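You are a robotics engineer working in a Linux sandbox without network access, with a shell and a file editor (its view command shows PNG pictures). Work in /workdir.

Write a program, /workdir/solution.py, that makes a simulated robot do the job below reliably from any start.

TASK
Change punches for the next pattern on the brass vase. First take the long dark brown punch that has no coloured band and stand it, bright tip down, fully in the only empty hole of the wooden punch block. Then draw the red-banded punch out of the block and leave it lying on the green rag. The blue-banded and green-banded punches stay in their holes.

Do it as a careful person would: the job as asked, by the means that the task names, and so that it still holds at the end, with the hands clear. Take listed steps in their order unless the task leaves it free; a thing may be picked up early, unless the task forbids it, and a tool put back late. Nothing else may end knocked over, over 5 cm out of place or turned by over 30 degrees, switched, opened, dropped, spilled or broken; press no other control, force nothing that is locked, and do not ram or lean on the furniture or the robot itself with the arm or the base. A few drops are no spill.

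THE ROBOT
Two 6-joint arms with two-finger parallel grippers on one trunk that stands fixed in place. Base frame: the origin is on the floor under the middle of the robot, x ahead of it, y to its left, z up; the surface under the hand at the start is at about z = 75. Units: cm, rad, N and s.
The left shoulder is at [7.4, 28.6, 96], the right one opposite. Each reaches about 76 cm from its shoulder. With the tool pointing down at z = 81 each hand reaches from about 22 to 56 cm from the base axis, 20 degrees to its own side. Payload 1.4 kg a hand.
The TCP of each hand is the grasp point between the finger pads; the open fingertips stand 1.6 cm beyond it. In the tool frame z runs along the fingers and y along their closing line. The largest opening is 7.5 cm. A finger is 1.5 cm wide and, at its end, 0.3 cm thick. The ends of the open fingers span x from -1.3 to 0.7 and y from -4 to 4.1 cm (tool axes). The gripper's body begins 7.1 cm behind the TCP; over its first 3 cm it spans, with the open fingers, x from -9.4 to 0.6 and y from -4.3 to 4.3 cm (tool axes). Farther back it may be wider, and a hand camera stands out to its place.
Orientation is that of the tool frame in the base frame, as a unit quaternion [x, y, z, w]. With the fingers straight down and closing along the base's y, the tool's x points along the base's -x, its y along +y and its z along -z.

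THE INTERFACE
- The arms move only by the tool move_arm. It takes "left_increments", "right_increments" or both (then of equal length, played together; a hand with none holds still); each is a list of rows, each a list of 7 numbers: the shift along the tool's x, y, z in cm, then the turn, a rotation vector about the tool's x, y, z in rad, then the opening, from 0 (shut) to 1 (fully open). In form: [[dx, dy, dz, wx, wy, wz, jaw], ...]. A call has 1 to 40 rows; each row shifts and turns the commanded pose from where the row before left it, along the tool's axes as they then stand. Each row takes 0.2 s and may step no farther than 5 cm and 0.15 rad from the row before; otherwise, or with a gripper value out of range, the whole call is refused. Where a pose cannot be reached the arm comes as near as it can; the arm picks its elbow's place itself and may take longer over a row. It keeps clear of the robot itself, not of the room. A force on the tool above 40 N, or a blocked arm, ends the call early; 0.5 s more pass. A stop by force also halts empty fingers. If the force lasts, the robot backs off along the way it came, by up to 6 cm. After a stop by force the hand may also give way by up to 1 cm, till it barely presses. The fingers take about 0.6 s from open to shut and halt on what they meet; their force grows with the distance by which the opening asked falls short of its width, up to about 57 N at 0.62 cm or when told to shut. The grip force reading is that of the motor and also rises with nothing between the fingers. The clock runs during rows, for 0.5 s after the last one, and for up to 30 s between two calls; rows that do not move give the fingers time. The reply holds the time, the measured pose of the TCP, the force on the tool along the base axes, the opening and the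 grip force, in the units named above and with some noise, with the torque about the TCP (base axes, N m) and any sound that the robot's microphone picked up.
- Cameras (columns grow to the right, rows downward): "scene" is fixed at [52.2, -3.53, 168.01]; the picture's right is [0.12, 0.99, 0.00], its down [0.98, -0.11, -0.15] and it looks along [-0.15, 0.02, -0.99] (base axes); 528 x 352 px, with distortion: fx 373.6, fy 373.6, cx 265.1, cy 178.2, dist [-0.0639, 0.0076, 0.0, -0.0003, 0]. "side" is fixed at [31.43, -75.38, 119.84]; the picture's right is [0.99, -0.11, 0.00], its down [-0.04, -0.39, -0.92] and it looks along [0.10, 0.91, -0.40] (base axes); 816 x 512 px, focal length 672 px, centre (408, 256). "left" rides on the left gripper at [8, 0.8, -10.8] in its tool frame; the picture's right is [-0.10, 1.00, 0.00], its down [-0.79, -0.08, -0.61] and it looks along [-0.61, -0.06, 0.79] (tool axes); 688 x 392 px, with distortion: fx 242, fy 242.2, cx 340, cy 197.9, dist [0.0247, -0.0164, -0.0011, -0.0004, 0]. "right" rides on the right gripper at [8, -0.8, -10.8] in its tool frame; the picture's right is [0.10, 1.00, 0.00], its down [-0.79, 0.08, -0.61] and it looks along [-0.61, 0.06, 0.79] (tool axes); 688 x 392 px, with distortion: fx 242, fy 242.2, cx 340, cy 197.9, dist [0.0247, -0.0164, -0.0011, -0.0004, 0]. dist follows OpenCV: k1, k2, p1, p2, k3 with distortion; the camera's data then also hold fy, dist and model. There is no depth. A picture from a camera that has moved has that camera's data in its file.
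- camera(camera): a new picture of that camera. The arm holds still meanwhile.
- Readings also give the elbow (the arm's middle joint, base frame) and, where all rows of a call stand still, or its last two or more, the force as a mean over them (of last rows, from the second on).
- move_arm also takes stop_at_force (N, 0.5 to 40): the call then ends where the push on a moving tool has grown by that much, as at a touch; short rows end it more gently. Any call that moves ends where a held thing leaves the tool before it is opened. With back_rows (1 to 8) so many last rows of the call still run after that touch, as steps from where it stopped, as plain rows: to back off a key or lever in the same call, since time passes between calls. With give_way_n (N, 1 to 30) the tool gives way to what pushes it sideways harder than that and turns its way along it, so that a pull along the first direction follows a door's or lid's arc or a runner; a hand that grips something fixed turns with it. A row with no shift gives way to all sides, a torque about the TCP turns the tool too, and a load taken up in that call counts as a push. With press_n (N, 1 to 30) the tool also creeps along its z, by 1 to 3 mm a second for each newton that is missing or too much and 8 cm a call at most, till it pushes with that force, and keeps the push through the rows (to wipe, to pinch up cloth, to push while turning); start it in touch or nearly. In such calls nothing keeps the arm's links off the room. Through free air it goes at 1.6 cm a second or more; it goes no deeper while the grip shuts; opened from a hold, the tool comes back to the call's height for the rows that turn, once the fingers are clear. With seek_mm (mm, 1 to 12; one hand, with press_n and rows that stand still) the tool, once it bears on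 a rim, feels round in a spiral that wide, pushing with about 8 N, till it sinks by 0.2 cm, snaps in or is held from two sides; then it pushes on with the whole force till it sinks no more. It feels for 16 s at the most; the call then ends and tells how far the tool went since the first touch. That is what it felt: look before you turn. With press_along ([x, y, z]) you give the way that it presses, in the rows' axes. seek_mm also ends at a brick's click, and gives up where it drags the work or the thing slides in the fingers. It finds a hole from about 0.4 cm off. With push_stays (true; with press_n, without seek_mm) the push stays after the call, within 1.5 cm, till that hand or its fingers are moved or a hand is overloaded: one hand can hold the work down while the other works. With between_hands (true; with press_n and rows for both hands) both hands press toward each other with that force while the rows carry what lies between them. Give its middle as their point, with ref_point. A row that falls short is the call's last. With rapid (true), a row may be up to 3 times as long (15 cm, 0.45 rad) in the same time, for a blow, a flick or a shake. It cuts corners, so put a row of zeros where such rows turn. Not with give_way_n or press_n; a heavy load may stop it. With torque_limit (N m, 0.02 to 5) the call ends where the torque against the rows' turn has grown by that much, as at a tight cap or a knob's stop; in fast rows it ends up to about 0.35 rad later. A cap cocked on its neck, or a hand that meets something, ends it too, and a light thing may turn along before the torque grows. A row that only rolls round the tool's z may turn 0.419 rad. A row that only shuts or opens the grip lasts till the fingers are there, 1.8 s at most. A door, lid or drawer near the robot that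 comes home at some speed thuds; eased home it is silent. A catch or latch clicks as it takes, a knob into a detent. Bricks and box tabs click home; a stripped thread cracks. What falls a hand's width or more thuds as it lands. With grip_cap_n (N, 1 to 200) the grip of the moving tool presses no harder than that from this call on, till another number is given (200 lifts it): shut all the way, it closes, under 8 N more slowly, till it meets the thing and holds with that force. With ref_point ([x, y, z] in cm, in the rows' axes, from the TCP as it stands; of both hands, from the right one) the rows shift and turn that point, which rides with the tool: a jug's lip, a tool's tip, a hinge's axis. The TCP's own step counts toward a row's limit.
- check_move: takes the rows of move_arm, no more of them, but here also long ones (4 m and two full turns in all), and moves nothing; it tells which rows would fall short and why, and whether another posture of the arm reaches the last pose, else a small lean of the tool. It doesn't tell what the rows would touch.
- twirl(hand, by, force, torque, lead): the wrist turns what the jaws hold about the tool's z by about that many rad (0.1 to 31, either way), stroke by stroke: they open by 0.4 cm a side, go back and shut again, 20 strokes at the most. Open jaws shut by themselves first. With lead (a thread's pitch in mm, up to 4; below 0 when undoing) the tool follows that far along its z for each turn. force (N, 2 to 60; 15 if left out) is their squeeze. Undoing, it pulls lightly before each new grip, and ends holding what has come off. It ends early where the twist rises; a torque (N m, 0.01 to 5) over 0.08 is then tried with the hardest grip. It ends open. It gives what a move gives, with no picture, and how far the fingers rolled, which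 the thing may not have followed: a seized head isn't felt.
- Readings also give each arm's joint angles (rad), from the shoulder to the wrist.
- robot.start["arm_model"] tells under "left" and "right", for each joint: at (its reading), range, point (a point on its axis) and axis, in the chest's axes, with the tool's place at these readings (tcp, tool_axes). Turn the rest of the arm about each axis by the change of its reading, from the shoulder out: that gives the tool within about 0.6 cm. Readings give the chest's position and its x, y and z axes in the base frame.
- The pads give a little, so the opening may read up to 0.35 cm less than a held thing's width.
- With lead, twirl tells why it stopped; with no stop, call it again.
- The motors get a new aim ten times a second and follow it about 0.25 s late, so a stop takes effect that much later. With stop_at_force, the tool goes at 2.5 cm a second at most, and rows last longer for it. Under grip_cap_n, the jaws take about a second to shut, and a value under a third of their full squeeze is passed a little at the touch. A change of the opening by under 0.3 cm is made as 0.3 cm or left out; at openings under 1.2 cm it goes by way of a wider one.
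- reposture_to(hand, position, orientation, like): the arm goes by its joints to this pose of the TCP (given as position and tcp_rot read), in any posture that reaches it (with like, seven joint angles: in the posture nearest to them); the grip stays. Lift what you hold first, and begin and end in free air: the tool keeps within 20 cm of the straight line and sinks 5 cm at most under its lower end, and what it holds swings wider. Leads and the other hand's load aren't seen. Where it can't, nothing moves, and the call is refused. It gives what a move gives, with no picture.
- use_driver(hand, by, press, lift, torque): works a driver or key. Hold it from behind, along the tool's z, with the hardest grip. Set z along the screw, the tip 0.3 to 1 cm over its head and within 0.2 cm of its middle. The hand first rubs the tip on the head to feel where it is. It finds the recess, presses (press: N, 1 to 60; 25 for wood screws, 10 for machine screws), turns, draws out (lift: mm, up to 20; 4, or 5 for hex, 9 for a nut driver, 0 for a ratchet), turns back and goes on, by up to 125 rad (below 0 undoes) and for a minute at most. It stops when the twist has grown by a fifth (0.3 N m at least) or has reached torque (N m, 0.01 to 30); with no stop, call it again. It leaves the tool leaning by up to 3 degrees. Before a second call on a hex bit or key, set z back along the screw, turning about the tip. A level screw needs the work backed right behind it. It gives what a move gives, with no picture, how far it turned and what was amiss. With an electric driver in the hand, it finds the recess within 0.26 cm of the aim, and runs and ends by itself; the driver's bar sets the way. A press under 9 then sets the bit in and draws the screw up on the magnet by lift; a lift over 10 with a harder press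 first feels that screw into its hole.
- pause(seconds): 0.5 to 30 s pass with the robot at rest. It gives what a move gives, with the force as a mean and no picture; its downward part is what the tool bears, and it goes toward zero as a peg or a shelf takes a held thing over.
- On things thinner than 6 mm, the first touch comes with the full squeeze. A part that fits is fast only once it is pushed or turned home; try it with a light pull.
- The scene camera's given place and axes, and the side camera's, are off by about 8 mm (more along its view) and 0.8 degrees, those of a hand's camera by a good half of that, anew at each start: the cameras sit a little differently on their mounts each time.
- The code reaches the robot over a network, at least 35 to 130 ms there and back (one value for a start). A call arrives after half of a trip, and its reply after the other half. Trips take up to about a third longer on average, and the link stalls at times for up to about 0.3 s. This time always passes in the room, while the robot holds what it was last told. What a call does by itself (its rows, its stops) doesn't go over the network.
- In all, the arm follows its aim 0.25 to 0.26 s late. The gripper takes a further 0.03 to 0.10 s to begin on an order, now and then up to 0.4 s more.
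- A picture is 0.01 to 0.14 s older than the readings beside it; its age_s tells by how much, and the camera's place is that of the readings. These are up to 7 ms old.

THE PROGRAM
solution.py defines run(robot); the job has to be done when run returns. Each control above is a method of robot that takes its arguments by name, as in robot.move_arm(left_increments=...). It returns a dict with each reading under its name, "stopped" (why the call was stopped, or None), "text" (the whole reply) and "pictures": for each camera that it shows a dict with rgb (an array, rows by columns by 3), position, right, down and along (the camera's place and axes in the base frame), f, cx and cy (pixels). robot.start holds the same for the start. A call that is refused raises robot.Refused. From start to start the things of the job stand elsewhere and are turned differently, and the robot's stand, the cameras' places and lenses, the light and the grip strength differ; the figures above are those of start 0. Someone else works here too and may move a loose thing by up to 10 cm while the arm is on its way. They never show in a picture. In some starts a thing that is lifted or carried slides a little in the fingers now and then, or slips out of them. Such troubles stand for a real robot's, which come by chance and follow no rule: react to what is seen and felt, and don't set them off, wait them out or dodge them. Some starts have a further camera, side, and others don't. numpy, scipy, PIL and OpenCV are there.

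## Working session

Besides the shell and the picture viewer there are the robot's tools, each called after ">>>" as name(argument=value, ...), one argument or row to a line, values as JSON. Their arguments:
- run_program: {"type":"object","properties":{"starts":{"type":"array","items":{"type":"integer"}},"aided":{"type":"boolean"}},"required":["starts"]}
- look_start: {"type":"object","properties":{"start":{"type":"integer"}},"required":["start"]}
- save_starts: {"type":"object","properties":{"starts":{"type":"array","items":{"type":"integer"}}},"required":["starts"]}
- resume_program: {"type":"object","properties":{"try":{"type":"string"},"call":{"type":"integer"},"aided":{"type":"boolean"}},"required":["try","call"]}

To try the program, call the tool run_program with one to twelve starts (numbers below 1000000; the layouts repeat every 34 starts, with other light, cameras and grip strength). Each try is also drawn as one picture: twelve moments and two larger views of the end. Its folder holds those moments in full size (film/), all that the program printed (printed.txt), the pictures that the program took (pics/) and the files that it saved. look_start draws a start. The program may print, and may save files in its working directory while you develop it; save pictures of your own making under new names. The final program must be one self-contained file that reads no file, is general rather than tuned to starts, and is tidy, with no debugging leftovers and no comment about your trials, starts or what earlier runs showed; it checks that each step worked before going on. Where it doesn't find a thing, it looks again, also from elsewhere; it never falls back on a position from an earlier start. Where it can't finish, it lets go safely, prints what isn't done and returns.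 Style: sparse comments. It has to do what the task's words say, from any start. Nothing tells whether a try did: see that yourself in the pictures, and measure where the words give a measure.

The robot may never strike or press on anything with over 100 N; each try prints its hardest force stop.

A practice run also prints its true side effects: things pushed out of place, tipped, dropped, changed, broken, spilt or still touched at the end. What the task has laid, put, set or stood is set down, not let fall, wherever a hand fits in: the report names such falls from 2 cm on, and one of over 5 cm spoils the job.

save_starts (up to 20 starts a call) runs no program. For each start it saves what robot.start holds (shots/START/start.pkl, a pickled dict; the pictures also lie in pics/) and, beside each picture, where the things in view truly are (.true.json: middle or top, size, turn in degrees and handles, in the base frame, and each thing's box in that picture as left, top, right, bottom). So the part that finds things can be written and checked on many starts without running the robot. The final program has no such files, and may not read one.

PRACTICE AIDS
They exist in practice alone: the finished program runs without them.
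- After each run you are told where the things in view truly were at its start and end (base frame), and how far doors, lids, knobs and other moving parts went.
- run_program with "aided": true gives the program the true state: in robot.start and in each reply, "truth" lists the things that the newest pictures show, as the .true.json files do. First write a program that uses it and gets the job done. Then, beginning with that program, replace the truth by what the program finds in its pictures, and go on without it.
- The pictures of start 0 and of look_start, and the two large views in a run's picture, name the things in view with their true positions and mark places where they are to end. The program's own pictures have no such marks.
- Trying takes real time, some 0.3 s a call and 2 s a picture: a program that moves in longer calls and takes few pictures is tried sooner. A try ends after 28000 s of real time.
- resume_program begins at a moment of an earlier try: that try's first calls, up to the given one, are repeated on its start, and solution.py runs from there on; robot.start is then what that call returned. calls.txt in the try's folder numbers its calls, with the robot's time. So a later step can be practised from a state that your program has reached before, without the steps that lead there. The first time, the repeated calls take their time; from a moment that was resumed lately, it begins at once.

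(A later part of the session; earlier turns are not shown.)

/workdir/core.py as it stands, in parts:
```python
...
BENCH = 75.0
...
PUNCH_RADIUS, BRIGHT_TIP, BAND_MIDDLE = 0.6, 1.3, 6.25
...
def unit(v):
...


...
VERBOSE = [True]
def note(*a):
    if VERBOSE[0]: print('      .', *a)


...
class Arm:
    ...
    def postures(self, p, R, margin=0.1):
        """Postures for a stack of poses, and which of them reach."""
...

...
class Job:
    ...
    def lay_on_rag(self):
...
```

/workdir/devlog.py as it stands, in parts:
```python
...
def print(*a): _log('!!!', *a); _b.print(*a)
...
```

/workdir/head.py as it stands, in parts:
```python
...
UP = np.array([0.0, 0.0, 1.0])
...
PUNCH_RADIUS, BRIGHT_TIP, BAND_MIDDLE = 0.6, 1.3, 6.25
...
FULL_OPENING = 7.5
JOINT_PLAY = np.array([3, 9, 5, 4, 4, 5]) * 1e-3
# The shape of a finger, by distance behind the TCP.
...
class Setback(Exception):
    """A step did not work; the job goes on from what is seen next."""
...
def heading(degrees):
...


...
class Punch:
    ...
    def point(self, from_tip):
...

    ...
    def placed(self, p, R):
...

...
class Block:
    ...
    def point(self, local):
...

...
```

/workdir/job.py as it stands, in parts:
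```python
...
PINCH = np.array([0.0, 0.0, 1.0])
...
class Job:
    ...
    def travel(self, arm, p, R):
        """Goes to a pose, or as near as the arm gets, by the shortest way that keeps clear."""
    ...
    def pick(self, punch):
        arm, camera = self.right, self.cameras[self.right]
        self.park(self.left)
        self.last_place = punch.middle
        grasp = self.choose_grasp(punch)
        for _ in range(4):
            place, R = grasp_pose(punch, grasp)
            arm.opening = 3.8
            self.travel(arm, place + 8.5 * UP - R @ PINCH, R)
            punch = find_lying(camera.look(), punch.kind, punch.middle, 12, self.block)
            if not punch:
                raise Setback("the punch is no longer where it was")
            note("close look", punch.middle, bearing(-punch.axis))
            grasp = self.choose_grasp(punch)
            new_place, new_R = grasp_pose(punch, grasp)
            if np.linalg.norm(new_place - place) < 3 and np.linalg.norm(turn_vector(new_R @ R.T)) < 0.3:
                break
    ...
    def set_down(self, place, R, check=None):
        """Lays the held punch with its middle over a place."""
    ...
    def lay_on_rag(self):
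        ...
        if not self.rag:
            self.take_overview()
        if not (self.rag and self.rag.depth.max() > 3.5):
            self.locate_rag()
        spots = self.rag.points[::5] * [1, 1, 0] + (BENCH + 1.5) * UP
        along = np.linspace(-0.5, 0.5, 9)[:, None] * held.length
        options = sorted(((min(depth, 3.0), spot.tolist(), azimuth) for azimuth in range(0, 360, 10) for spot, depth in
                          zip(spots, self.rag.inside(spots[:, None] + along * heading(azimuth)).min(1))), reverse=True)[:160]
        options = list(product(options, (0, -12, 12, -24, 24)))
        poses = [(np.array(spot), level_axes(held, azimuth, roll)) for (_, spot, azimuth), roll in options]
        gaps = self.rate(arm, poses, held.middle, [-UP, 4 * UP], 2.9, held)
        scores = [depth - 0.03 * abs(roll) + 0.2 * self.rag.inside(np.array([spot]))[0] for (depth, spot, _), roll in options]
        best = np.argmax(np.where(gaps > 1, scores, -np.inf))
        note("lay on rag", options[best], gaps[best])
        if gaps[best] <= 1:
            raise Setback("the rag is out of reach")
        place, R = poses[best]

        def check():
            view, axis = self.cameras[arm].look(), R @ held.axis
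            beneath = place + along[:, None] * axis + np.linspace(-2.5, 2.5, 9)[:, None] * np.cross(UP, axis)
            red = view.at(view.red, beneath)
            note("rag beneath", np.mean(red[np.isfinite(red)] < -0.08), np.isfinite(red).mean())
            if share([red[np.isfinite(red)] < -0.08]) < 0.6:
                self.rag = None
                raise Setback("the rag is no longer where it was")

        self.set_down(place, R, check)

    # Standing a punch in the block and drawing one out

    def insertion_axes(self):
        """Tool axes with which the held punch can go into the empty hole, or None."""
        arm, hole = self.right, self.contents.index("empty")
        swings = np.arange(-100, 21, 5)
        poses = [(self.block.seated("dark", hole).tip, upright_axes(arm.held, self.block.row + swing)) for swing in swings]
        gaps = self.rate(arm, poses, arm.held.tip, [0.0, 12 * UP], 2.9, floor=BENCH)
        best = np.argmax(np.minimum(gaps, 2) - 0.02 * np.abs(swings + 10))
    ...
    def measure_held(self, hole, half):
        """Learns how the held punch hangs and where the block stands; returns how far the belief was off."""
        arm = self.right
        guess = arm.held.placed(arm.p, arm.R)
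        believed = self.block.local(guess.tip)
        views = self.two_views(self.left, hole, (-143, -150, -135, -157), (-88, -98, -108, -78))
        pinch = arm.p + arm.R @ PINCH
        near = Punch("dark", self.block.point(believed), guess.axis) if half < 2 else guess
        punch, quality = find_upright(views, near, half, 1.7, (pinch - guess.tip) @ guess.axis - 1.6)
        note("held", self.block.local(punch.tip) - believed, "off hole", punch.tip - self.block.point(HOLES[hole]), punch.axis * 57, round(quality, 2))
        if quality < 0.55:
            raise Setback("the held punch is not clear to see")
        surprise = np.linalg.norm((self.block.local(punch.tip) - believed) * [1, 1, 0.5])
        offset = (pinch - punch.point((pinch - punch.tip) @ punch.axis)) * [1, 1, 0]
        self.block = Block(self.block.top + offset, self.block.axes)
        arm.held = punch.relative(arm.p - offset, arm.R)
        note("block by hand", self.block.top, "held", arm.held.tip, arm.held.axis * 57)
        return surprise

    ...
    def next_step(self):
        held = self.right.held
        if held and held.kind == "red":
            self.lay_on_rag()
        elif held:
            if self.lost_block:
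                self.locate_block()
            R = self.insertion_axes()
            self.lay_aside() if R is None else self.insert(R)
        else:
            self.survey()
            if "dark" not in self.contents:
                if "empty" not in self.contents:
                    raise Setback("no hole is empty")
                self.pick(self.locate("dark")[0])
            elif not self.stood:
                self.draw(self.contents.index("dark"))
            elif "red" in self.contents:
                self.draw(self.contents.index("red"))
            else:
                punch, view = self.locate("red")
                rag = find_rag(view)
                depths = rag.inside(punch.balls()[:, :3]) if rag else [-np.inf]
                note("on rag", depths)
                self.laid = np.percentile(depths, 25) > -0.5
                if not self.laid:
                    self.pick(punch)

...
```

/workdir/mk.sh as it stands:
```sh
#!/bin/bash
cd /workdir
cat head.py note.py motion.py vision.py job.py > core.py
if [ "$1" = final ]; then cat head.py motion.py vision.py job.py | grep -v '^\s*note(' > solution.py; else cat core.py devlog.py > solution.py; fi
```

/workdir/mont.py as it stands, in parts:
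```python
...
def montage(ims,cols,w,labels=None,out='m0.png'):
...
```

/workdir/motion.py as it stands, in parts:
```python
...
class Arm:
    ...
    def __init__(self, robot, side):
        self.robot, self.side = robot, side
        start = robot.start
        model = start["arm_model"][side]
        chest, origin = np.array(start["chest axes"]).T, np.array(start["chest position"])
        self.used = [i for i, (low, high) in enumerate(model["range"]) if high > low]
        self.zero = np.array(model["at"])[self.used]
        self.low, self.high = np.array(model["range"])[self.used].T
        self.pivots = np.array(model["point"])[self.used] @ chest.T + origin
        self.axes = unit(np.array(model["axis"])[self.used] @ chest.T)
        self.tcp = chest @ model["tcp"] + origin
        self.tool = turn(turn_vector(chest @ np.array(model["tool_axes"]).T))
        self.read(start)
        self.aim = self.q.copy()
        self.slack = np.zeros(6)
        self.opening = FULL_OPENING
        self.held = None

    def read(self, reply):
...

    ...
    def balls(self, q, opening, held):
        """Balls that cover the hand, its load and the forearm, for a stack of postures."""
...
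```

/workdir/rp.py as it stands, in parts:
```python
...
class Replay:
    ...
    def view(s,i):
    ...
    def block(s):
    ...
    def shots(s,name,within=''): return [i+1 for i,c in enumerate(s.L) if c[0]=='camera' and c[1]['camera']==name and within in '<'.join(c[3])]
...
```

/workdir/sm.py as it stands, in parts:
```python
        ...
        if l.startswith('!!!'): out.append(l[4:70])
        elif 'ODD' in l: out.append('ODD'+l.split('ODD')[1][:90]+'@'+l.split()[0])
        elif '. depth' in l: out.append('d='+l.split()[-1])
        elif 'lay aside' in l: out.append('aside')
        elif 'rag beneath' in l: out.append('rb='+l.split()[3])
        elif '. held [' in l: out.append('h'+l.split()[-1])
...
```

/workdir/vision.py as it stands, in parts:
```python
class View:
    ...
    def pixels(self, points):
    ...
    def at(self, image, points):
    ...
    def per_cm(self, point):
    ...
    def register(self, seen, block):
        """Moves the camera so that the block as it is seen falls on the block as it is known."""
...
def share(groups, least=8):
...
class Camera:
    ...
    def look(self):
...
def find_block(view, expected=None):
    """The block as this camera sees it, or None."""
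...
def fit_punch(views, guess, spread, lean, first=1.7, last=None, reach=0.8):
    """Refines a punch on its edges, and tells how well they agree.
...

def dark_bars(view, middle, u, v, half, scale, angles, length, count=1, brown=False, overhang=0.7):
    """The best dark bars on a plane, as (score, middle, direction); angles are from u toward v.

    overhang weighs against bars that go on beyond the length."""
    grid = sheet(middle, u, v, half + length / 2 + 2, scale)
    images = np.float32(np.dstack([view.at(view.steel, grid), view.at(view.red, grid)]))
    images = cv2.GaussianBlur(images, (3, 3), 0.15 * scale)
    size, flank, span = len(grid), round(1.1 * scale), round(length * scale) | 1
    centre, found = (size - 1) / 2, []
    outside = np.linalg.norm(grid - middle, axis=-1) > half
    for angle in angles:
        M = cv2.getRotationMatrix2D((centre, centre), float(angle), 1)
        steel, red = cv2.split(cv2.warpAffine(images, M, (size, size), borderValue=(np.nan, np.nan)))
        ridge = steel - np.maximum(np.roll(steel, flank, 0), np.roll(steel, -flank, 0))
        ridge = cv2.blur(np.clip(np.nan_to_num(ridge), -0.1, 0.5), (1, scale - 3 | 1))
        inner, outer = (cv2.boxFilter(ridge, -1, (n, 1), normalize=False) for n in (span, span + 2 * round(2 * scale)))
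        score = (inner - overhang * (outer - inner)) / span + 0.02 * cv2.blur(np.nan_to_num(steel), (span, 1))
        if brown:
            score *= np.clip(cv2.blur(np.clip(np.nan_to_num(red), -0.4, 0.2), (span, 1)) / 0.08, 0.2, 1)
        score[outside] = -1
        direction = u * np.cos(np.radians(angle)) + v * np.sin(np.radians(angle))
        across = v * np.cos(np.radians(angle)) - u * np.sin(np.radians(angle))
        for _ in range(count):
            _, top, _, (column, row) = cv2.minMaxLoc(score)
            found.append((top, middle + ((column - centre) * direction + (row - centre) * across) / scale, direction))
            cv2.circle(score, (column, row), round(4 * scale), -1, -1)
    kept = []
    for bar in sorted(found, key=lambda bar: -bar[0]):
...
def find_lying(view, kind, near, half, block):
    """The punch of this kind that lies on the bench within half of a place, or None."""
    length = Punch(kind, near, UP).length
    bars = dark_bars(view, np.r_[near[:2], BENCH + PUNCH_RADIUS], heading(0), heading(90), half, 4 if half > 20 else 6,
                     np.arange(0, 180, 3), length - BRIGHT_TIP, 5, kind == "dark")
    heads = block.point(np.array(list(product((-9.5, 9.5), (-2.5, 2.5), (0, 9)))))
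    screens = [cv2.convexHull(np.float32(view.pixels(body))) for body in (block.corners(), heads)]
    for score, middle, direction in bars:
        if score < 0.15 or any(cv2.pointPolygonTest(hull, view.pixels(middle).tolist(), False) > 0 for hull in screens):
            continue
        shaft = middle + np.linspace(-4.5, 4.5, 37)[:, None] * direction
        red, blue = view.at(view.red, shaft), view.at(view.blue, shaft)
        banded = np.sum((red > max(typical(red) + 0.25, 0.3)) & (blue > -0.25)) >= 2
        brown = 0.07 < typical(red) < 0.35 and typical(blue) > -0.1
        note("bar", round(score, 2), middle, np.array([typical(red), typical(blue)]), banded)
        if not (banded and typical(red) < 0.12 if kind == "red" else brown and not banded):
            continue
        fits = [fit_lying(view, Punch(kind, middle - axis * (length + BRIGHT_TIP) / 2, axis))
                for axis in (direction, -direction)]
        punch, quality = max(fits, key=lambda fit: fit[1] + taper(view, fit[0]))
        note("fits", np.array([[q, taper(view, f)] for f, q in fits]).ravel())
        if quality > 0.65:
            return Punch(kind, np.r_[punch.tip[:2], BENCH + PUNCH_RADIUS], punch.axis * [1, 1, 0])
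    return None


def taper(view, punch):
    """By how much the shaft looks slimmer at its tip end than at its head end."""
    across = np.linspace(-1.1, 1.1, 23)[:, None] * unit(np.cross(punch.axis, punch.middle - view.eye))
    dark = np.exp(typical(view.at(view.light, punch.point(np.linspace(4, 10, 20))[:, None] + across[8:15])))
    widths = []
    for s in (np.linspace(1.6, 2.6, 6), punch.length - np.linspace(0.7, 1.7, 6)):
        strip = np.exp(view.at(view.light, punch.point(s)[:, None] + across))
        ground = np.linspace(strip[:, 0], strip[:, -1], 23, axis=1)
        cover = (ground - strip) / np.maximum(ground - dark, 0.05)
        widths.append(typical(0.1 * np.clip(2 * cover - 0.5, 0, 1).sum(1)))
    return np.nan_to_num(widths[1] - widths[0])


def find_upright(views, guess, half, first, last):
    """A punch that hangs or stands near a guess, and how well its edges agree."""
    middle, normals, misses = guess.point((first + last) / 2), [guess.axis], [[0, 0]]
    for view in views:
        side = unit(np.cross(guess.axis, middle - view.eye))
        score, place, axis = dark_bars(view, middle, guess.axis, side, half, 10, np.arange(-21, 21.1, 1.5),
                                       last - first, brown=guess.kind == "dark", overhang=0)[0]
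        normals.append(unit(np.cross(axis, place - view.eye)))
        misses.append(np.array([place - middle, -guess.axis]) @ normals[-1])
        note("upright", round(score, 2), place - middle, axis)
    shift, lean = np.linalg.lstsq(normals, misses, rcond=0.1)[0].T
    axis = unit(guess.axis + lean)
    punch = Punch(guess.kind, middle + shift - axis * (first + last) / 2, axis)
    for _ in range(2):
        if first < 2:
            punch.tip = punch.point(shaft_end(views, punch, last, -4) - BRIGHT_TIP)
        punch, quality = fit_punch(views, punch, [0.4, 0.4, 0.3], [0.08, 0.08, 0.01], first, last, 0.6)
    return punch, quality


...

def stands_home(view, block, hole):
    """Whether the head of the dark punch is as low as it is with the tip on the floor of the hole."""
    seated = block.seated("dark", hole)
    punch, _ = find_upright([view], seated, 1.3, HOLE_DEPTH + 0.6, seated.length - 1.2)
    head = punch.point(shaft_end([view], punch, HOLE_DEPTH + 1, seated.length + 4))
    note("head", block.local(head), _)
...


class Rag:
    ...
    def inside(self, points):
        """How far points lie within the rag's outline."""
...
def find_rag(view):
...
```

```bash
cd /workdir && for s in 5 9; do echo == $s; grep -v "route\|hole\|sink\|block" runs/009_start$s/trace.txt | cut -c1-150 | sed -n 1,16p; done; echo; grep "bar \|fits\|located\|on rag\|camera scene" runs/009_start8/trace.txt | tail -22 | cut -c1-170; grep -h "fits" runs/00[89]*/trace.txt | awk '{printf "%s;", $0}' | sed 's/ *\. fits//g' | cut -c1-2500
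```

```text
== 5
      . bar 0.36 [ 43.76 -10.23  75.6 ] [0.13 0.05] False
      . fits [ 1.    0.43  0.88 -0.36]
      . located [ 43.38 -10.99  75.6 ] -113.25
      . grasp Grasp(flip=180, lean=-24, along=7, opening=3.8) 3.34
   #6 r travel<pick n=11 t=17.0 [43.62, -10.44, 85.39] F[-1.7, 0.2, 0.4] w=3.8
   #7 camera right pick dark[43.3, -11.5, 75.6] -113 0 red-[44.6, 13.3, 81.9] 45 95 wood[45.0, 7.0, 77.7] -90 0
      . bar 0.45 [43.9 -9.4 75.6] [0.18 0.05] False
      . fits [ 0.92 -0.03  0.73  0.18]
      . close look [44.36 -9.04 75.6 ] 66.41
      . grasp Grasp(flip=0, lean=-24, along=7, opening=3.8) 3.08
   #8 r nudge<servo<pick n=6 t=19.4 [44.15, -10.26, 79.74] F[-1.4, -0.1, 3.5] w=3.8
   #9 camera right pick dark[43.3, -11.5, 75.6] -113 0 red-[44.6, 13.3, 81.9] 45 95 wood[45.0, 7.0, 77.7] -90 0
      . low look [44.03 -9.51 75.79] 66.44 0.71
   #10 r nudge<servo<pick n=2 t=20.6 [43.59, -10.55, 78.51] F[-0.7, 0.5, 2.1] w=3.8
   #17 r set_opening<grip<pick n=1 t=27.7 [43.54, -10.49, 77.04] F[0.7, 0.2, 0.6] w=1.15
   #18 r relax<grip<pick n=1 t=28.5 [43.53, -10.47, 77.06] F[0.0, 0.0, -0.5] w=1.15
== 9
      . bar 0.44 [31.75 -3.75 75.6 ] [0.12 0.06] False
      . fits [0.98 0.25 0.92 0.08]
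      . located [31.24 -3.9  75.6 ] 178.90
      . grasp Grasp(flip=180, lean=-24, along=5.5, opening=3.8) 2.52
   #6 r travel<pick n=7 t=15.8 [30.24, -3.71, 85.23] F[-0.4, 1.4, 2.4] w=3.81
   #7 camera right pick dark[31.5, -4.7, 75.6] 179 0 red-[39.6, 13.3, 81.9] 45 95 wood[40.0, 7.0, 77.7] -90 0
      . bar 0.41 [32.53 -3.   75.6 ] [0.18 0.04] False
      . fits [ 1.   -0.34  0.69  0.33]
      . close look [33.39 -3.37 75.6 ] 1.64
      . grasp Grasp(flip=0, lean=-24, along=8.5, opening=3.8) 2.08
   #8 r nudge<servo<pick n=7 t=18.4 [30.47, -3.76, 79.03] F[-0.3, -0.3, 1.0] w=3.81
   #9 r nudge<servo<pick n=2 t=19.5 [30.67, -3.57, 79.35] F[0.8, 1.9, -2.8] w=3.81
   #10 camera right pick dark[31.5, -4.7, 75.6] 179 0 red-[39.6, 13.3, 81.9] 45 95 wood[40.0, 7.0, 77.7] -90 0
      . low look [33.65 -3.37 75.85] 1.49 0.69
   #11 r nudge<servo<pick n=2 t=20.7 [31.05, -3.23, 78.74] F[-3.4, -3.6, 0.8] w=3.81
   #12 r nudge<servo<pick n=1 t=21.5 [31.01, -3.28, 78.62] F[-0.3, 0.2, 2.7] w=3.81

      . bar 0.39 [ 14.75 -17.    75.6 ] [-0.04  0.1 ] False
      . bar 0.37 [ 14.77 -13.27  75.6 ] [-0.04  0.1 ] False
      . bar 0.36 [ 14.75 -20.26  75.6 ] [-0.04  0.1 ] False
      . bar 0.35 [15.  -9.5 75.6] [-0.03  0.1 ] False
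      . bar 0.34 [25.28 -0.51 75.6 ] [-0.04  0.13] False
      . bar 0.49 [ 61.84 -18.33  75.6 ] [-0.06  0.05] True
      . fits [ 0.58 -0.38  0.56  0.19]
      . bar 0.44 [ 56.45 -14.58  75.6 ] [-0.02  0.01] False
      . bar 0.29 [ 62.85 -14.3   75.6 ] [-0.05  0.08] True
      . fits [ 0.5  -1.29  0.44  1.19]
      . bar 0.28 [ 61.33 -21.64  75.6 ] [-0.05  0.08] True
      . fits [ 0.62  1.11  0.62 -1.32]
      . bar 0.28 [ 55.58 -17.84  75.6 ] [-0.03  0.  ] False
      . bar 0.31 [ 55.02 -19.56  75.6 ] [-0.06 -0.  ] False
      . bar 0.27 [42.94 18.61 75.6 ] [ 0.21 -0.16] False
      . bar 0.26 [26.75 19.5  75.6 ] [0.01 0.  ] False
      . bar 0.23 [ 61.87 -18.08  75.6 ] [-0.05  0.06] False
      . bar 0.23 [45.34 26.65 75.6 ] [ 0.05 -0.05] False
      . bar 0.49 [ 62.08 -18.37  75.6 ] [-0.03  0.08] True
      . fits [ 0.77 -0.33  0.88  0.27]
      . located [ 61.95 -17.7   75.6 ] 81.74
      . on rag [4.18 4.67 4.73 4.3  4.04 4.   4.12 4.2  3.79 3.37 2.65 2.13]
 [1.   0.22 0.96 0.18]; [ 1.    0.2   0.75 -0.22]; [ 0.92 -0.09  0.98  0.04]; [ 0.98 -0.29  1.    0.33]; [ 0.71 -0.09  1.    0.24]; [ 1.  -0.3  1.   0.4]; [ 1.    0.42  0.9  -0.38]; [ 1.    0.46  0.75 -0.58]; [ 0.9  -0.37  1.    0.42]; [ 0.67 -0.1   1.    0.15]; [ 0.92  0.27  0.94 -0.14]; [ 0.9  -0.25  0.98  0.36]; [ 0.75 -0.27  1.    0.37]; [ 0.9  -0.36  1.    0.45]; [ 0.73 -0.07  1.    0.12]; [ 0.88 -0.08  0.96  0.13]; [ 1.    0.45  0.96 -0.33]; [ 1.    0.38  0.73 -0.28]; [ 0.71 -0.46  0.75  0.12]; [ 1.    0.49  0.9  -0.41]; [ 0.96  0.23  0.79 -0.19]; [ 0.79 -0.29  0.88  0.46]; [ 0.98 -0.19  1.    0.27]; [ 0.71 -0.07  1.    0.14]; [ 0.96 -0.3   1.    0.38]; [ 0.75 -0.14  1.    0.2 ]; [ 0.9  -0.22  0.9   0.22]; [ 0.94 -0.18  1.    0.26]; [ 0.73 -0.31  1.    0.47]; [ 0.94 -0.27  1.    0.37]; [ 0.73 -0.17  1.    0.19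]; [ 0.92 -0.08  0.92  0.21]; [ 1.    0.41  0.92 -0.38]; [ 1.    0.47  0.75 -0.42]; [ 0.88 -0.3   1.    0.38]; [ 0.73 -0.18  1.    0.28]; [ 0.92 -0.1   1.    0.12]; [ 0.92 -0.18  1.    0.26]; [ 0.77 -0.3   0.77  0.3 ]; [ 0.9  -0.2   1.    0.23]; [ 0.71 -0.09  1.    0.13]; [ 0.92 -0.22  1.    0.32]; [ 0.69 -0.16  1.    0.24]; [ 0.88 -0.3   0.94  0.29]; [ 1.    0.41  0.96 -0.28]; [ 0.98  0.27  0.77 -0.25]; [0.88 0.06 0.88 0.1 ]; [ 1.    0.43  0.88 -0.36]; [ 0.92 -0.03  0.73  0.18]; [ 1.    0.46  0.96 -0.39]; [ 1.    0.38  0.77 -0.32]; [ 0.96 -0.17  1.    0.35]; [ 0.73 -0.17  1.    0.22]; [ 0.98 -0.11  1.    0.21]; [ 0.98 -0.27  1.    0.3 ]; [ 0.56 -1.47  0.62  1.52]; [ 0.85  1.46  0.75 -1.41]; [ 0.77 -0.09  1.    0.39]; [ 0.71 -0.1   1.    0.13]; [0.81 0.05 0.9  0.08]; [ 1.   -0.27  1.    0.3 ]; [ 0.75  0.09  1.   -0.03]; [ 0.58 -0.25  0.6   0.13]; [0.88 0.   1.   0.  ]; [ 0.56 -0.34  0.62  0.22]; [ 0.52  1.23  0.52 -1.36]; [0.91 0.   1.   0.  ]; [ 0.58 -0.38  0.56  0.19]; [ 0.5  -1.29  0.44  1.19]; [ 0.62  1.11  0.62 -1.32]; [ 0.77 -0.33  0.88  0.27]; [0.98 0.25 0.92 0.08]; [ 1.   -0.34  0.69  0.33]; [ 1.    0.39  0.98 -0.35]; [ 0.98  0.64  0.75 -0.5 ]; [ 0.96 -0.18  1.    0.21]; [ 0.71 -0.1   0.98  0.2 ]; [ 0.96 -0.37  0.94  0.44];
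```

```bash
cd /workdir && grep "located\|on rag\|camera.*locate\|camera.*views" runs/009_start8/trace.txt | tail -18 | cut -c1-100; cat > t5.py <<'E'
from rp import *
ims=[]
VERBOSE[0]=False
def crop(r,v,name,i):
    t=r.truth[name]; c=np.array(t['centre']); x,y=np.int32(v.pixels(c)); h=int(9*v.per_cm(c)); 
    im=np.pad(r.rgb,((200,200),(200,200),(0,0)))[y+200-h:y+200+h,x+200-h:x+200+h].copy()
    m=np.pad(np.isnan(v.light),200)[y+200-h:y+200+h,x+200-h:x+200+h]; im[m]=im[m]//2+[60,0,60]
    ims.append(np.uint8(255*(im/255.)**.8))
for run,i,name in [('009_start5',7,'dark chasing punch'),('009_start9',7,'dark chasing punch'),('009_start9',3,'dark chasing punch'),('008_start0',3,'dark chasing punch')]:
    r=Replay(run); v=r.view(i); crop(r,v,name,i)
r=Replay('009_start8'); ix=[i for i in r.shots('scene')+r.shots('right','views') if i>80]; print(ix)
for i in sorted(ix)[:4]: v=r.view(i); crop(r,v,'red-banded punch',i)
mont.montage(ims,4,440)
E
python3 t5.py
```

```text
   #59 camera right watch<see_block<two_views dark[45.0, -0.4, 82.3] 79 103 red-[44.6, 13.3, 81.9] 4
      . lay on rag ((3.0, [62.0, -17.0, 76.5], 80), 0) 16.88
   #88 camera scene take_overview<locate_block<survey dark[45.0, -0.4, 82.3] 79 103 red-[62.3, -17.4
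   #92 camera right watch<views<locate dark[45.0, -0.4, 82.3] 79 103 red-[62.3, -17.4, 75.8] 79 89 w
   #94 camera right watch<views<locate dark[45.0, -0.4, 82.3] 79 103 red-[62.3, -17.4, 75.8] 79 89 w
      . located [ 62.11 -17.02  75.6 ] 83.83
      . on rag [-6.2  -5.25 -4.3  -3.35 -2.4  -1.45 -0.5   0.95  1.89  1.69  0.83  0.41]
   #96 camera scene take_overview<locate_block<survey dark[45.0, -0.4, 82.3] 79 103 red-[62.3, -17.4
   #100 camera right watch<views<locate dark[45.0, -0.4, 82.3] 79 103 red-[62.3, -17.4, 75.8] 79 89 
   #102 camera right watch<views<locate dark[45.0, -0.4, 82.3] 79 103 red-[62.3, -17.4, 75.8] 79 89 
      . located [ 62.28 -16.96  75.6 ] 84.57
      . on rag [-6.41 -5.52 -4.66 -3.84 -2.94 -2.02 -1.07  0.26  1.33  1.72  0.81 -0.07]
   #104 camera scene take_overview<locate_block<survey dark[45.0, -0.4, 82.3] 79 103 red-[62.3, -17.
   #108 camera right watch<views<locate dark[45.0, -0.4, 82.3] 79 103 red-[62.3, -17.4, 75.8] 79 89 
   #110 camera right watch<views<locate dark[45.0, -0.4, 82.3] 79 103 red-[62.3, -17.4, 75.8] 79 89 
   #112 camera right watch<views<locate dark[45.0, -0.4, 82.3] 79 103 red-[62.3, -17.4, 75.8] 79 89 
      . located [ 61.95 -17.7   75.6 ] 81.74
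      . on rag [4.18 4.67 4.73 4.3  4.04 4.   4.12 4.2  3.79 3.37 2.65 2.13]
[88, 96, 104, 92, 94, 100, 102, 108, 110, 112]
```

View /workdir/m0.png

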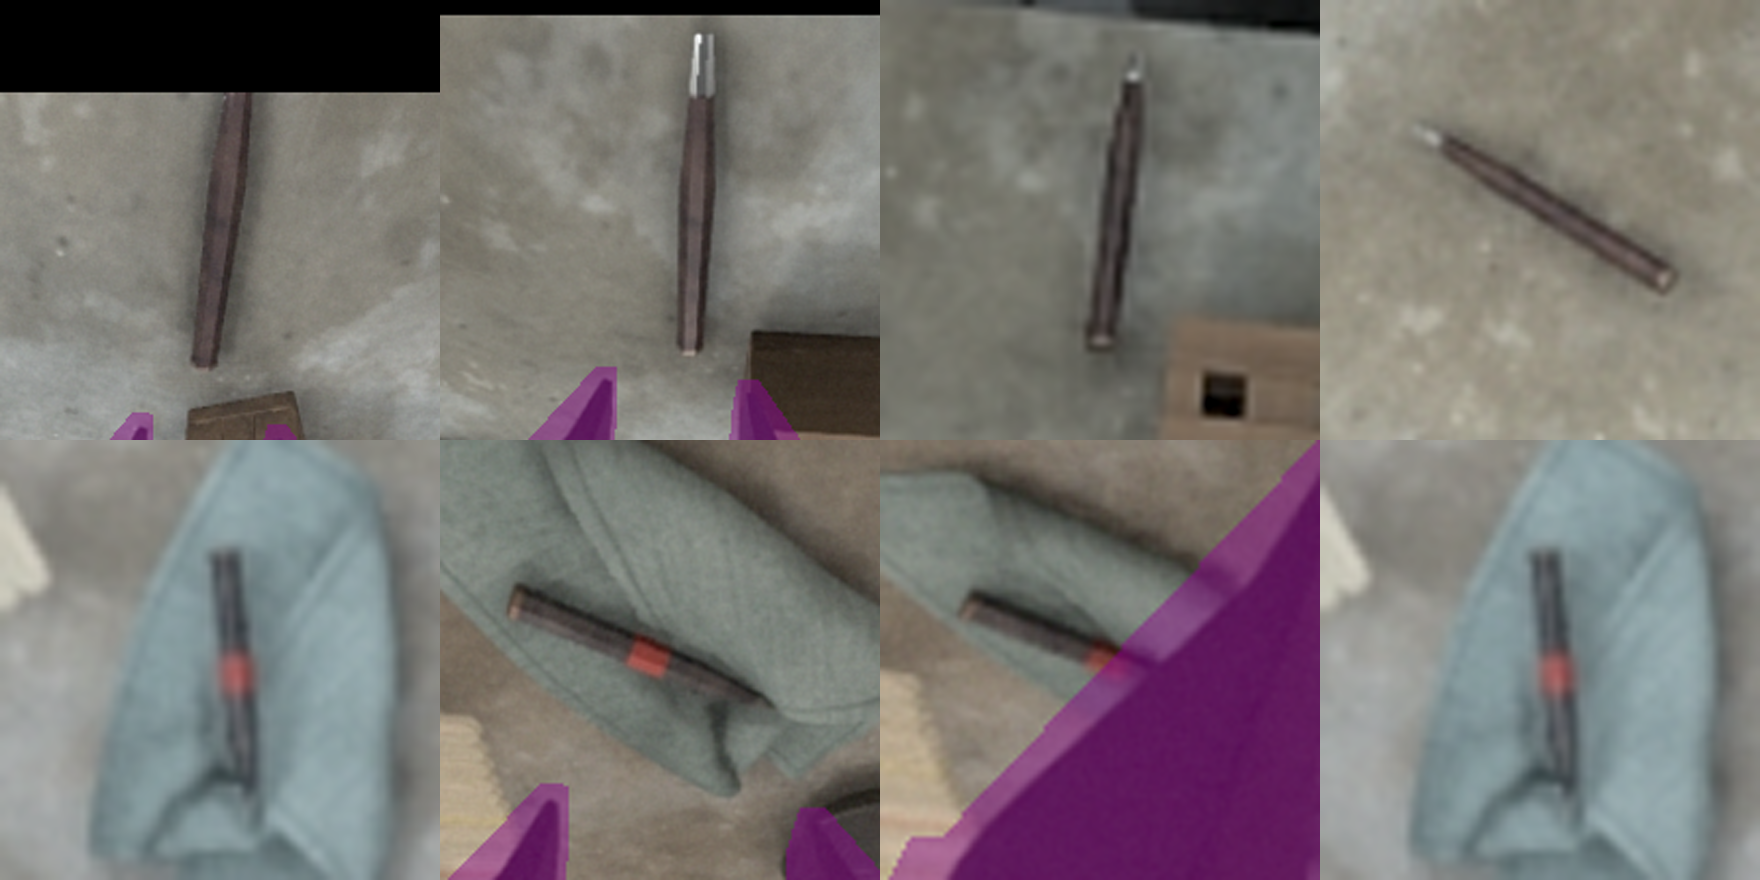

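```bash
cd /workdir && python3 - <<'E'
s=open('head.py').read()
s=s.replace('''JOINT_PLAY =''','''# A straighter elbow sags and makes the force readings run wild.
LEAST_ELBOW_BEND = 0.55
JOINT_PLAY =''')
open('head.py','w').write(s)
s=open('motion.py').read()
s=s.replace('''        self.pivots = np.array(model''','''        self.low[2] = LEAST_ELBOW_BEND
        self.pivots = np.array(model''')
open('motion.py','w').write(s)
s=open('vision.py').read()
s=s.replace('''        punch, quality = max(fits, key=lambda fit: fit[1] + taper(view, fit[0]))''','''        # Close up, the edges tell the tip from the head; from afar, only the width does.
        punch, quality = max(fits, key=lambda fit: fit[1] * (view.per_cm(middle) / 4) ** 2 + taper(view, fit[0]))''')
s=s.replace("if quality > 0.65:\n            return Punch(kind, np.r_","if quality > (0.5 if banded else 0.65):\n            return Punch(kind, np.r_")
s=s.replace("return np.nan_to_num(widths[1] - widths[0])","return np.clip(np.nan_to_num(widths[1] - widths[0]), -0.5, 0.5)")
s=s.replace('''def stands_home(''','''def head_down(views, punch, quality, last):
    """Whether the lower end of a hanging punch looks more like a head than like a tip."""
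    flipped = Punch(punch.kind, punch.point(punch.length + BRIGHT_TIP), -punch.axis)
    other = fit_punch(views, flipped, [0.2] * 3, [0.03] * 3, punch.length + BRIGHT_TIP - last, reach=0.5)[1]
    note("flipped", quality, other)
    return other > quality + 0.05


def stands_home(''')
s+='''

def rag_around(view, punch):
    """Whether the rag shows on both sides of a punch that lies, or would lie, on the bench."""
    sides = np.array([-2, -1.6, -1.2, 1.2, 1.6, 2])[:, None, None] * np.cross(UP, punch.axis)
    red = view.at(view.red, punch.point(np.linspace(1, punch.length - 1, 12)) + sides)
    note("rag around", np.mean(red[np.isfinite(red)] < -0.07), np.isfinite(red).mean(), np.nanpercentile(red, [10, 50, 90]))
    return share([red[np.isfinite(red)] < -0.07]) > 0.6
'''
open('vision.py','w').write(s)
s=open('job.py').read()
s=s.replace("self.travel(arm, place + 8.5 * UP - R @ PINCH, R)","self.travel(arm, place + 8.5 * (UP if grasp.lean > 0 else -R[:, 2]) - R @ PINCH, R)")
a=s.index("        place, R = poses[best]\n\n        def check"); b=s.index("    # Standing a punch in the block")
s=s[:a]+'''        place, R = poses[best]

        def check():
            if not rag_around(self.cameras[arm].look(), held.placed(place - R @ held.middle, R)):
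                self.rag = None
                raise Setback("the rag is no longer where it was")

        self.set_down(place, R, check)

'''+s[b:]
s=s.replace('''                rag = find_rag(view)
                depths = rag.inside(punch.balls()[:, :3]) if rag else [-np.inf]
                note("on rag", depths)
                self.laid = np.percentile(depths, 25) > -0.5
''','''                self.laid = rag_around(view, punch)
''')
s=s.replace("(0, -12, 12, -24, 24)))\n        poses = [(np.array(spot)","(0, -12, 12, -24, 24, -34, 34)))\n        poses = [(np.array(spot)")
s=s.replace('''        punch, quality = find_upright(views, near, half, 1.7, (pinch - guess.tip) @ guess.axis - 1.6)
''','''        free = (pinch - guess.tip) @ guess.axis - 1.6
        punch, quality = find_upright(views, near, half, 1.7, free)
''')
s=s.replace('''        surprise = np.linalg.norm((self''','''        if head_down(views, punch, quality, free):
            arm.held = Punch("dark", arm.held.point(guess.length), -arm.held.axis)
            raise Setback("the punch hangs head down")
        surprise = np.linalg.norm((self''')
open('job.py','w').write(s)
E
./mk.sh; cat > t6.py <<'E'
from rp import *
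import glob
N=[]
core.note=lambda *a:N.append(a)
for d in sorted(glob.glob('runs/00[89]*')):
    r=Replay(d[5:]); out=[]
    # moved things
    t0={t['name']:np.array(t['centre']) for t in r.start['truth'] if 'centre' in t}
    i=r.shots('right','pick')[0]; v=r.view(i)
    out.append('moved '+str({n[:5]:round(float(np.linalg.norm(t0[n]-r.truth[n]['centre'])),1) for n in t0 if np.linalg.norm(t0[n]-r.truth[n]['centre'])>.3}))
    ix=r.shots('left','insert')[-2:]; V=[]
    for i in ix:
        v=r.view(i); b=r.block(); s=find_block(v,b); v.register(s,b); V.append(v)
    c=np.array(r.truth['dark chasing punch']['centre']); p,q=find_upright(V,Punch('dark',c-6.25*UP,UP),2,1.7,7.7); N.clear(); head_down(V,p,q,7.7); out.append(str(p.middle-c)+' q %.2f %.2f'%N[-1][1:])
    i=r.shots('scene')[-1]; v=r.view(i); p=find_lying(v,'red',np.array([48,-5,75.]),40,r.block())
    if p: N.clear(); rag_around(v,p); out.append('%.2f %.2f %s'%N[-1][1:])
    for i in r.shots('right','check')[:1]:
        v=r.view(i); t=r.truth['red-banded punch']; c=np.array(t['centre']); c[2]=76.5; p=Punch('red',c+5.75*heading(t['yaw']),-heading(t['yaw'])); N.clear(); rag_around(v,p); out.append('hand %.2f %.2f %s'%N[-1][1:])
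    print(d[5:],' | '.join(out))
E
python3 t6.py
```

```text
008_start0 moved {} | [-0.08  0.16 -0.  ] q 0.96 0.77 | 1.00 1.00 [-0.19 -0.18 -0.17] | hand 0.96 0.72 [-0.19 -0.18 -0.14]
008_start14 moved {} | [-0.22  0.18  0.09] q 0.98 0.73 | 0.99 1.00 [-0.19 -0.18 -0.15] | hand 0.66 0.86 [-0.18 -0.17  0.06]
008_start3 moved {} | [-0.04  0.15  0.11] q 0.94 0.69 | 0.99 1.00 [-0.18 -0.17 -0.16] | hand 0.97 0.83 [-0.19 -0.18 -0.15]
008_start6 moved {} | [-0.07  0.14  0.05] q 0.92 0.73 | 1.00 1.00 [-0.19 -0.18 -0.17] | hand 0.73 0.92 [-0.18 -0.17  0.01]
009_start1 moved {} | [-0.07  0.13  0.07] q 1.00 0.71 | hand 0.59 0.97 [-0.18 -0.16  0.51]
009_start10 moved {} | [-0.22  0.12  0.13] q 0.98 0.73 | 1.00 1.00 [-0.18 -0.17 -0.16] | hand 0.86 0.61 [-0.19 -0.17 -0.01]
009_start11 moved {} | [-0.01  0.12  0.03] q 0.96 0.75 | 0.96 1.00 [-0.17 -0.16 -0.14] | hand 0.98 0.85 [-0.19 -0.18 -0.16]
009_start12 moved {} | [-0.03  0.08  0.02] q 0.96 0.75 | 1.00 1.00 [-0.19 -0.18 -0.17] | hand 0.32 0.83 [-0.17 -0.01  0.16]
009_start13 moved {} | [-0.13  0.19  0.08] q 0.92 0.73 | 1.00 1.00 [-0.18 -0.17 -0.16] | hand 0.73 0.89 [-0.19 -0.17  0.01]
009_start15 moved {} | [-0.03  0.14  0.06] q 0.94 0.75
009_start2 moved {} | [-0.07  0.12  0.1 ] q 0.94 0.73 | 1.00 1.00 [-0.18 -0.17 -0.16] | hand 0.55 0.93 [-0.18 -0.16  0.65]
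009_start4 moved {} | [-0.04  0.13  0.03] q 0.96 0.71 | 1.00 1.00 [-0.18 -0.18 -0.17] | hand 0.65 0.90 [-0.18 -0.16  0.08]
009_start5 moved {} | [-0.09  0.15  0.01] q 0.96 0.75 | 1.00 1.00 [-0.19 -0.18 -0.16] | hand 0.70 0.75 [-0.18 -0.17  0.01]
009_start7 moved {} | [-0.17  0.16  0.08] q 0.94 0.71 | 1.00 1.00 [-0.19 -0.17 -0.16] | hand 0.79 0.88 [-0.19 -0.18  0.03]
009_start8 moved {} | [-0.06  0.06  0.07] q 0.94 0.67 | hand 0.95 0.79 [-0.2  -0.19 -0.16]
009_start9 moved {} | [-0.01  0.11 -0.  ] q 0.92 0.79 | 1.00 1.00 [-0.19 -0.18 -0.17] | hand 0.98 0.69 [-0.19 -0.18 -0.16]
```

```bash
cd /workdir && python3 - <<'E'
s=open('vision.py').read()
s=s.replace('"""Whether the rag shows on both sides of a punch that lies, or would lie, on the bench."""','"""The share of rag on both sides of a punch that lies, or would lie, on the bench."""')
s=s.replace("return share([red[np.isfinite(red)] < -0.07]) > 0.6","return share([red[np.isfinite(red)] < -0.07])")
open('vision.py','w').write(s)
s=open('job.py').read()
s=s.replace("if not rag_around(self.cameras[arm].look(), held.placed(place - R @ held.middle, R)):","if rag_around(self.cameras[arm].look(), held.placed(place - R @ held.middle, R)) < 0.45:")
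s=s.replace("self.laid = rag_around(view, punch)","self.laid = rag_around(view, punch) > 0.6")
open('job.py','w').write(s)
E
./mk.sh; cat > t7.py <<'E'
from rp import *
for run in ('009_start1','009_start8'):
    r=Replay(run); i=r.shots('scene')[-1]; v=r.view(i); print(run,r.truth['red-banded punch']['centre']); p=find_lying(v,'red',np.array([48,-5,75.]),40,r.block())
    if run[-1]=='1': mont.montage([r.rgb],1,1000)
E
python3 t7.py; tail -12 runs/009_start1/trace.txt | cut -c1-120
```

```text
009_start1 [56.9, -16.8, 75.8]
      . bar 0.36 [22.11  2.62 75.6 ] [-0.04  0.12] False
      . bar 0.35 [ 14.16 -13.78  75.6 ] [-0.03  0.08] False
      . bar 0.35 [22.25  5.75 75.6 ] [-0.04  0.11] False
      . bar 0.33 [14.25 -5.75 75.6 ] [-0.03  0.09] False
      . bar 0.33 [19.83 10.38 75.6 ] [-0.03  0.11] False
009_start8 [62.3, -17.4, 75.8]
      . bar 0.38 [ 14.25 -17.5   75.6 ] [-0.04  0.1 ] False
      . bar 0.37 [14.5 -8.  75.6] [-0.03  0.1 ] False
      . bar 0.36 [ 14.36 -11.5   75.6 ] [-0.04  0.1 ] False
      . bar 0.34 [25.17  2.67 75.6 ] [-0.04  0.12] False
      . bar 0.34 [24.61  6.32 75.6 ] [-0.05  0.13] False
      . bar 0.33 [22.99 -1.22 75.6 ] [-0.04  0.12] False
      . bar 0.33 [15.5  -8.25 75.6 ] [-0.03  0.09] False
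      . route 2 0.09
   #86 r travel<watch<views<locate n=15 t=136.8 [53.82, -18.69, 90.23] F[-6.4, -1.1, 0.6] w=5.52
   #87 camera right watch<views<locate dark[39.8, -0.4, 82.3] 74 104 red-[56.9, -16.8, 75.8] 81 90 wood[40.0, 7.0, 77.7]
      . bar 0.41 [ 55.3  -17.54  75.6 ] [-0.03  0.09] True
      . fits [ 0.71 -0.46  0.75  0.12]
      . located [ 55.74 -17.07  75.6 ] 78.77
      . on rag [3.84 4.5  4.89 5.18 4.89 4.58 4.32 3.95 3.6  3.22 2.48 1.83]
      . route 1 7.57
   #88 r travel<park<works n=17 t=141.2 [26.44, -45.03, 99.92] F[2.5, 0.0, 0.6] w=5.52
!!! The punches are changed.
```

View /workdir/m0.png

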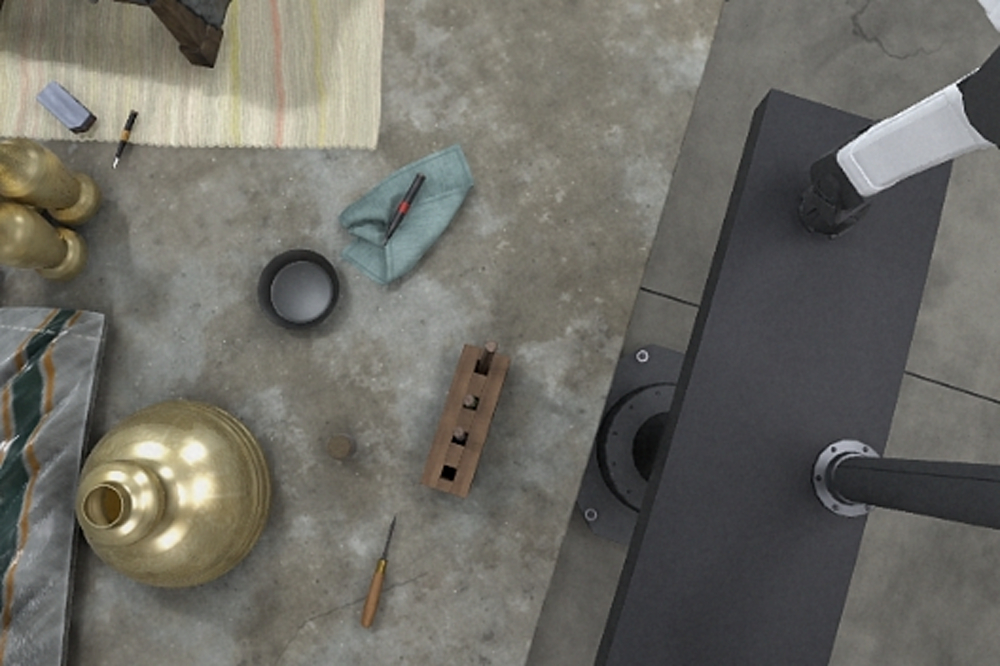

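```bash
cd /workdir && python3 - <<'E'
s=open('vision.py').read()
s=s.replace("def dark_bars(view, middle, u, v, half, scale, angles, length, count=1, brown=False, overhang=0.7):","def dark_bars(view, kind, middle, u, v, half, scale, angles, length, count=1, overhang=0.7):")
s=s.replace('"""The best dark bars on a plane, as','"""The bars on a plane that look most like this kind of punch, as')
s=s.replace('''(score, middle, direction); angles are from u toward v.

    overhang weighs''','''(score, middle, direction).

    Angles are from u toward v; overhang weighs''')
s=s.replace('''        if brown:
            score *= np.clip(cv2.blur(np.clip(np.nan_to_num(red), -0.4, 0.2), (span, 1)) / 0.08, 0.2, 1)
''','''        red = np.nan_to_num(red)
        if kind == "dark":
            score *= np.clip(cv2.blur(np.clip(red, -0.4, 0.2), (span, 1)) / 0.08, 0.2, 1)
        else:
            score *= np.clip(cv2.dilate(red, np.ones((1, span))) / 0.4, 0.2, 1)
''')
s=s.replace('''dark_bars(view, np.r_[near[:2], BENCH + PUNCH_RADIUS], heading(0), heading(90), half, 4 if half > 20 else 6,
                     np.arange(0, 180, 3), length - BRIGHT_TIP, 5, kind == "dark")''','''dark_bars(view, kind, np.r_[near[:2], BENCH + PUNCH_RADIUS], heading(0), heading(90), half,
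                     4 if half > 20 else 6, np.arange(0, 180, 3), length - BRIGHT_TIP, 5)''')
s=s.replace('''dark_bars(view, middle, guess.axis, side, half, 10, np.arange(-21, 21.1, 1.5),
                                       last - first, brown=guess.kind == "dark", overhang=0)[0]''','''dark_bars(view, guess.kind, middle, guess.axis, side, half, 10, np.arange(-21, 21.1, 1.5),
                                   last - first, overhang=0)[0]''')
s=s.replace("score, place, axis = dark_bars(view, guess.kind","_, place, axis = dark_bars(view, guess.kind").replace('''        note("upright", round(score, 2), place - middle, axis)\n''','')
open('vision.py','w').write(s)
E
./mk.sh; python3 t7.py; cat > t8.py <<'E'
# lay-on-rag planning for the far rag positions
from rp import *
for run in ('009_start15','008_start6','009_start7','009_start11'):
    r=Replay(run); J=r.J; VERBOSE[0]=False
    i=r.shots('scene')[-1]; v=r.view(i); J.rag=find_rag(v); J.block=r.block(); J.contents=['dark','green','blue','empty']
    k=[j for j,c in enumerate(r.L) if 'lift' in c[3]][-1]; J.right.read(r.L[k][2]); J.left.read(r.L[k][2]); a=J.right
    ax=UP@a.R*[1,0,1]; a.held=Punch('red',np.array([0,0,.2])-9*unit(ax),ax)
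    def sd(place,R,check):
        q,ok=a.postures(np.array([place+h*UP-R@a.held.middle for h in(7,4,0)]),np.array([R]*3)); print(q[:,2],ok,R[:,2])
    J.set_down=sd; VERBOSE[0]=True; J.lay_on_rag()
E
python3 t8.py; cat tp.py
```

```text
009_start1 [56.9, -16.8, 75.8]
      . bar 0.25 [ 55.74 -16.86  75.6 ] [-0.05  0.09] True
      . fits [ 0.71 -0.    0.77  0.17]
009_start8 [62.3, -17.4, 75.8]
      . bar 0.27 [ 62.17 -16.82  75.6 ] [-0.08  0.09] True
      . fits [ 0.94  0.21  0.96 -0.06]
      . lay on rag ((3.0, [64.5, -14.5, 76.5], 80), 12) 16.794916199778974
[0.69 0.76 0.81] [ True  True  True] [ 0.25  0.24 -0.94]
      . lay on rag ((3.0, [67.0, -18.5, 76.5], 70), 12) 18.084900476607206
[0.65 0.71 0.76] [False  True  True] [ 0.28  0.19 -0.94]
      . lay on rag ((np.float64(2.845600607984109), [55.5, -24.0, 76.5], 70), 0) 18.007418608701986
[1.32 1.36 1.39] [ True  True  True] [ 0.09  0.25 -0.96]
      . lay on rag ((3.0, [61.0, -24.0, 76.5], 70), 0) 18.382466794975773
[0.8  0.87 0.92] [ True  True  True] [ 0.09  0.26 -0.96]
# dry run of the planner with ideal motion and true places
from core import *
import core,pickle,json,glob,time,sys
np.set_printoptions(precision=2,suppress=True,linewidth=200)
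class Rb: pass
def ideal(self,*aims,step=2.5):
    self.q=aims[-1].copy(); self.aim=self.q.copy(); self.p,self.R,_,_=self.forward(self.q); self.width=self.opening or 1.2
Arm.play=ideal
Arm.sink=lambda s,place,R,point,step=0:(s.nudge(np.r_[place[:2],75.6]-R@point,R),True)[1]
def setup(s):
    d=pickle.load(open(f'shots/{s}/start.pkl','rb')); th={}; rb=Rb(); rb.start=d; rb.camera=lambda camera:{'pictures':d['pictures']}
    for f in glob.glob(f'shots/{s}/pics/*.true.json'):
        for t in json.load(open(f))['things']: th.setdefault(t['name'],t)
    J=Job(rb); J.park(J.right,J.left); J.block=Block.level(np.array(th['wooden punch block']['centre']),90); J.contents=['empty','green','blue','red']
    J.rag=find_rag(J.scene.look()); return J,th
def dry(J,punch):
    A=J.right
    for k in range(3):
        g=J.choose_grasp(punch); place,R=grasp_pose(punch,g); A.opening=3.8
        J.travel(A,place+8.5*UP-R@PINCH,R); A.nudge(place-R@PINCH,R); J.grip(punch,PINCH); A.nudge(A.p+3*UP,R)
        R=J.insertion_axes()
        if R is not None: break
        got=[]; J.release=lambda:(got.append(A.held.placed(A.p,A.R)),Job.release(J)); J.lay_aside(); punch=got[0]
    hole=J.block.point(HOLES[0]); J.travel(A,hole+9*UP-R@A.held.tip,R)
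    for h,az in((9,[-53,-40,-25,-10]),(3.5,[-53,-60,-45,-67]),(3.5,[2,-8,-18,12]),(1.2,[2,-8,-18,12]),(1.2,[-53,-60,-45,-67])):
        A.nudge(hole+h*UP-R@A.held.tip,R); ok=J.watch(J.left,hole,az); note('watch',ok and (round(bearing(J.left.R[:,2])),round(np.degrees(np.arcsin(-J.left.R[2,2])))-16,round(np.linalg.norm(J.left.p+J.left.R@CAMERA_PLACE-hole))))
    A.nudge(hole-4.3*UP-R@A.held.tip,R); J.contents[0]='dark'; Job.release(J); J.park(A,J.left)
    core.find_upright=lambda v,p,*a:(p,1); core.band_colour=lambda *a:'red'
    J.draw(3); J.set_down=lambda place,R,check=None:Job.set_down(J,place,R); J.lay_on_rag(); J.park(A)
if __name__=='__main__':
  for s in map(int,sys.argv[1:]):
    out=[]; core.note=note=lambda *a:out.append(a)
    J,th=setup(s); T=th['dark chasing punch']; t0=time.time()
    try: dry(J,Punch('dark',np.array(T['centre'])+6.25*heading(T['yaw']),-heading(T['yaw'])))
    except Setback as e: out.append(('FAIL',e))
    print(s,T['centre'][:2],T['yaw'],f'{time.time()-t0:.0f}s routes',[(o[1],float(o[2])) for o in out if o[0]=='route' and o[2]<-.3])
    print('    ','; '.join(' '.join(str(tuple(map(float,x))) if isinstance(x,Grasp) else f'{x:.1f}' if isinstance(x,float) else str(x) for x in o) for o in out if o[0] not in('route','standing')).replace('np.float64','').replace('np.int64',''))
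```

```bash
cd /workdir && sed -i 's/held.middle, \[-UP, 4 \* UP\]/held.middle, [-UP, 7 * UP]/' job.py && ./mk.sh && python3 - <<'E'
s=open('/workdir/sm.py').read()
s=s.replace("elif 'rag beneath' in l: out.append('rb='+l.split()[3])","elif 'rag around' in l: out.append('ra='+l.split()[3])\n        elif 'flipped' in l: out.append('f'+l.split()[-1])")
s=s.replace("elif 'ODD' in l:","elif 'ODD' in l and 'ODD stopped' not in l and l.split('ODD')[1].startswith(' stops so'): pass\n        elif 'ODD' in l:")
open('/workdir/sm.py','w').write(s)
E
```

```text
(no output)
```

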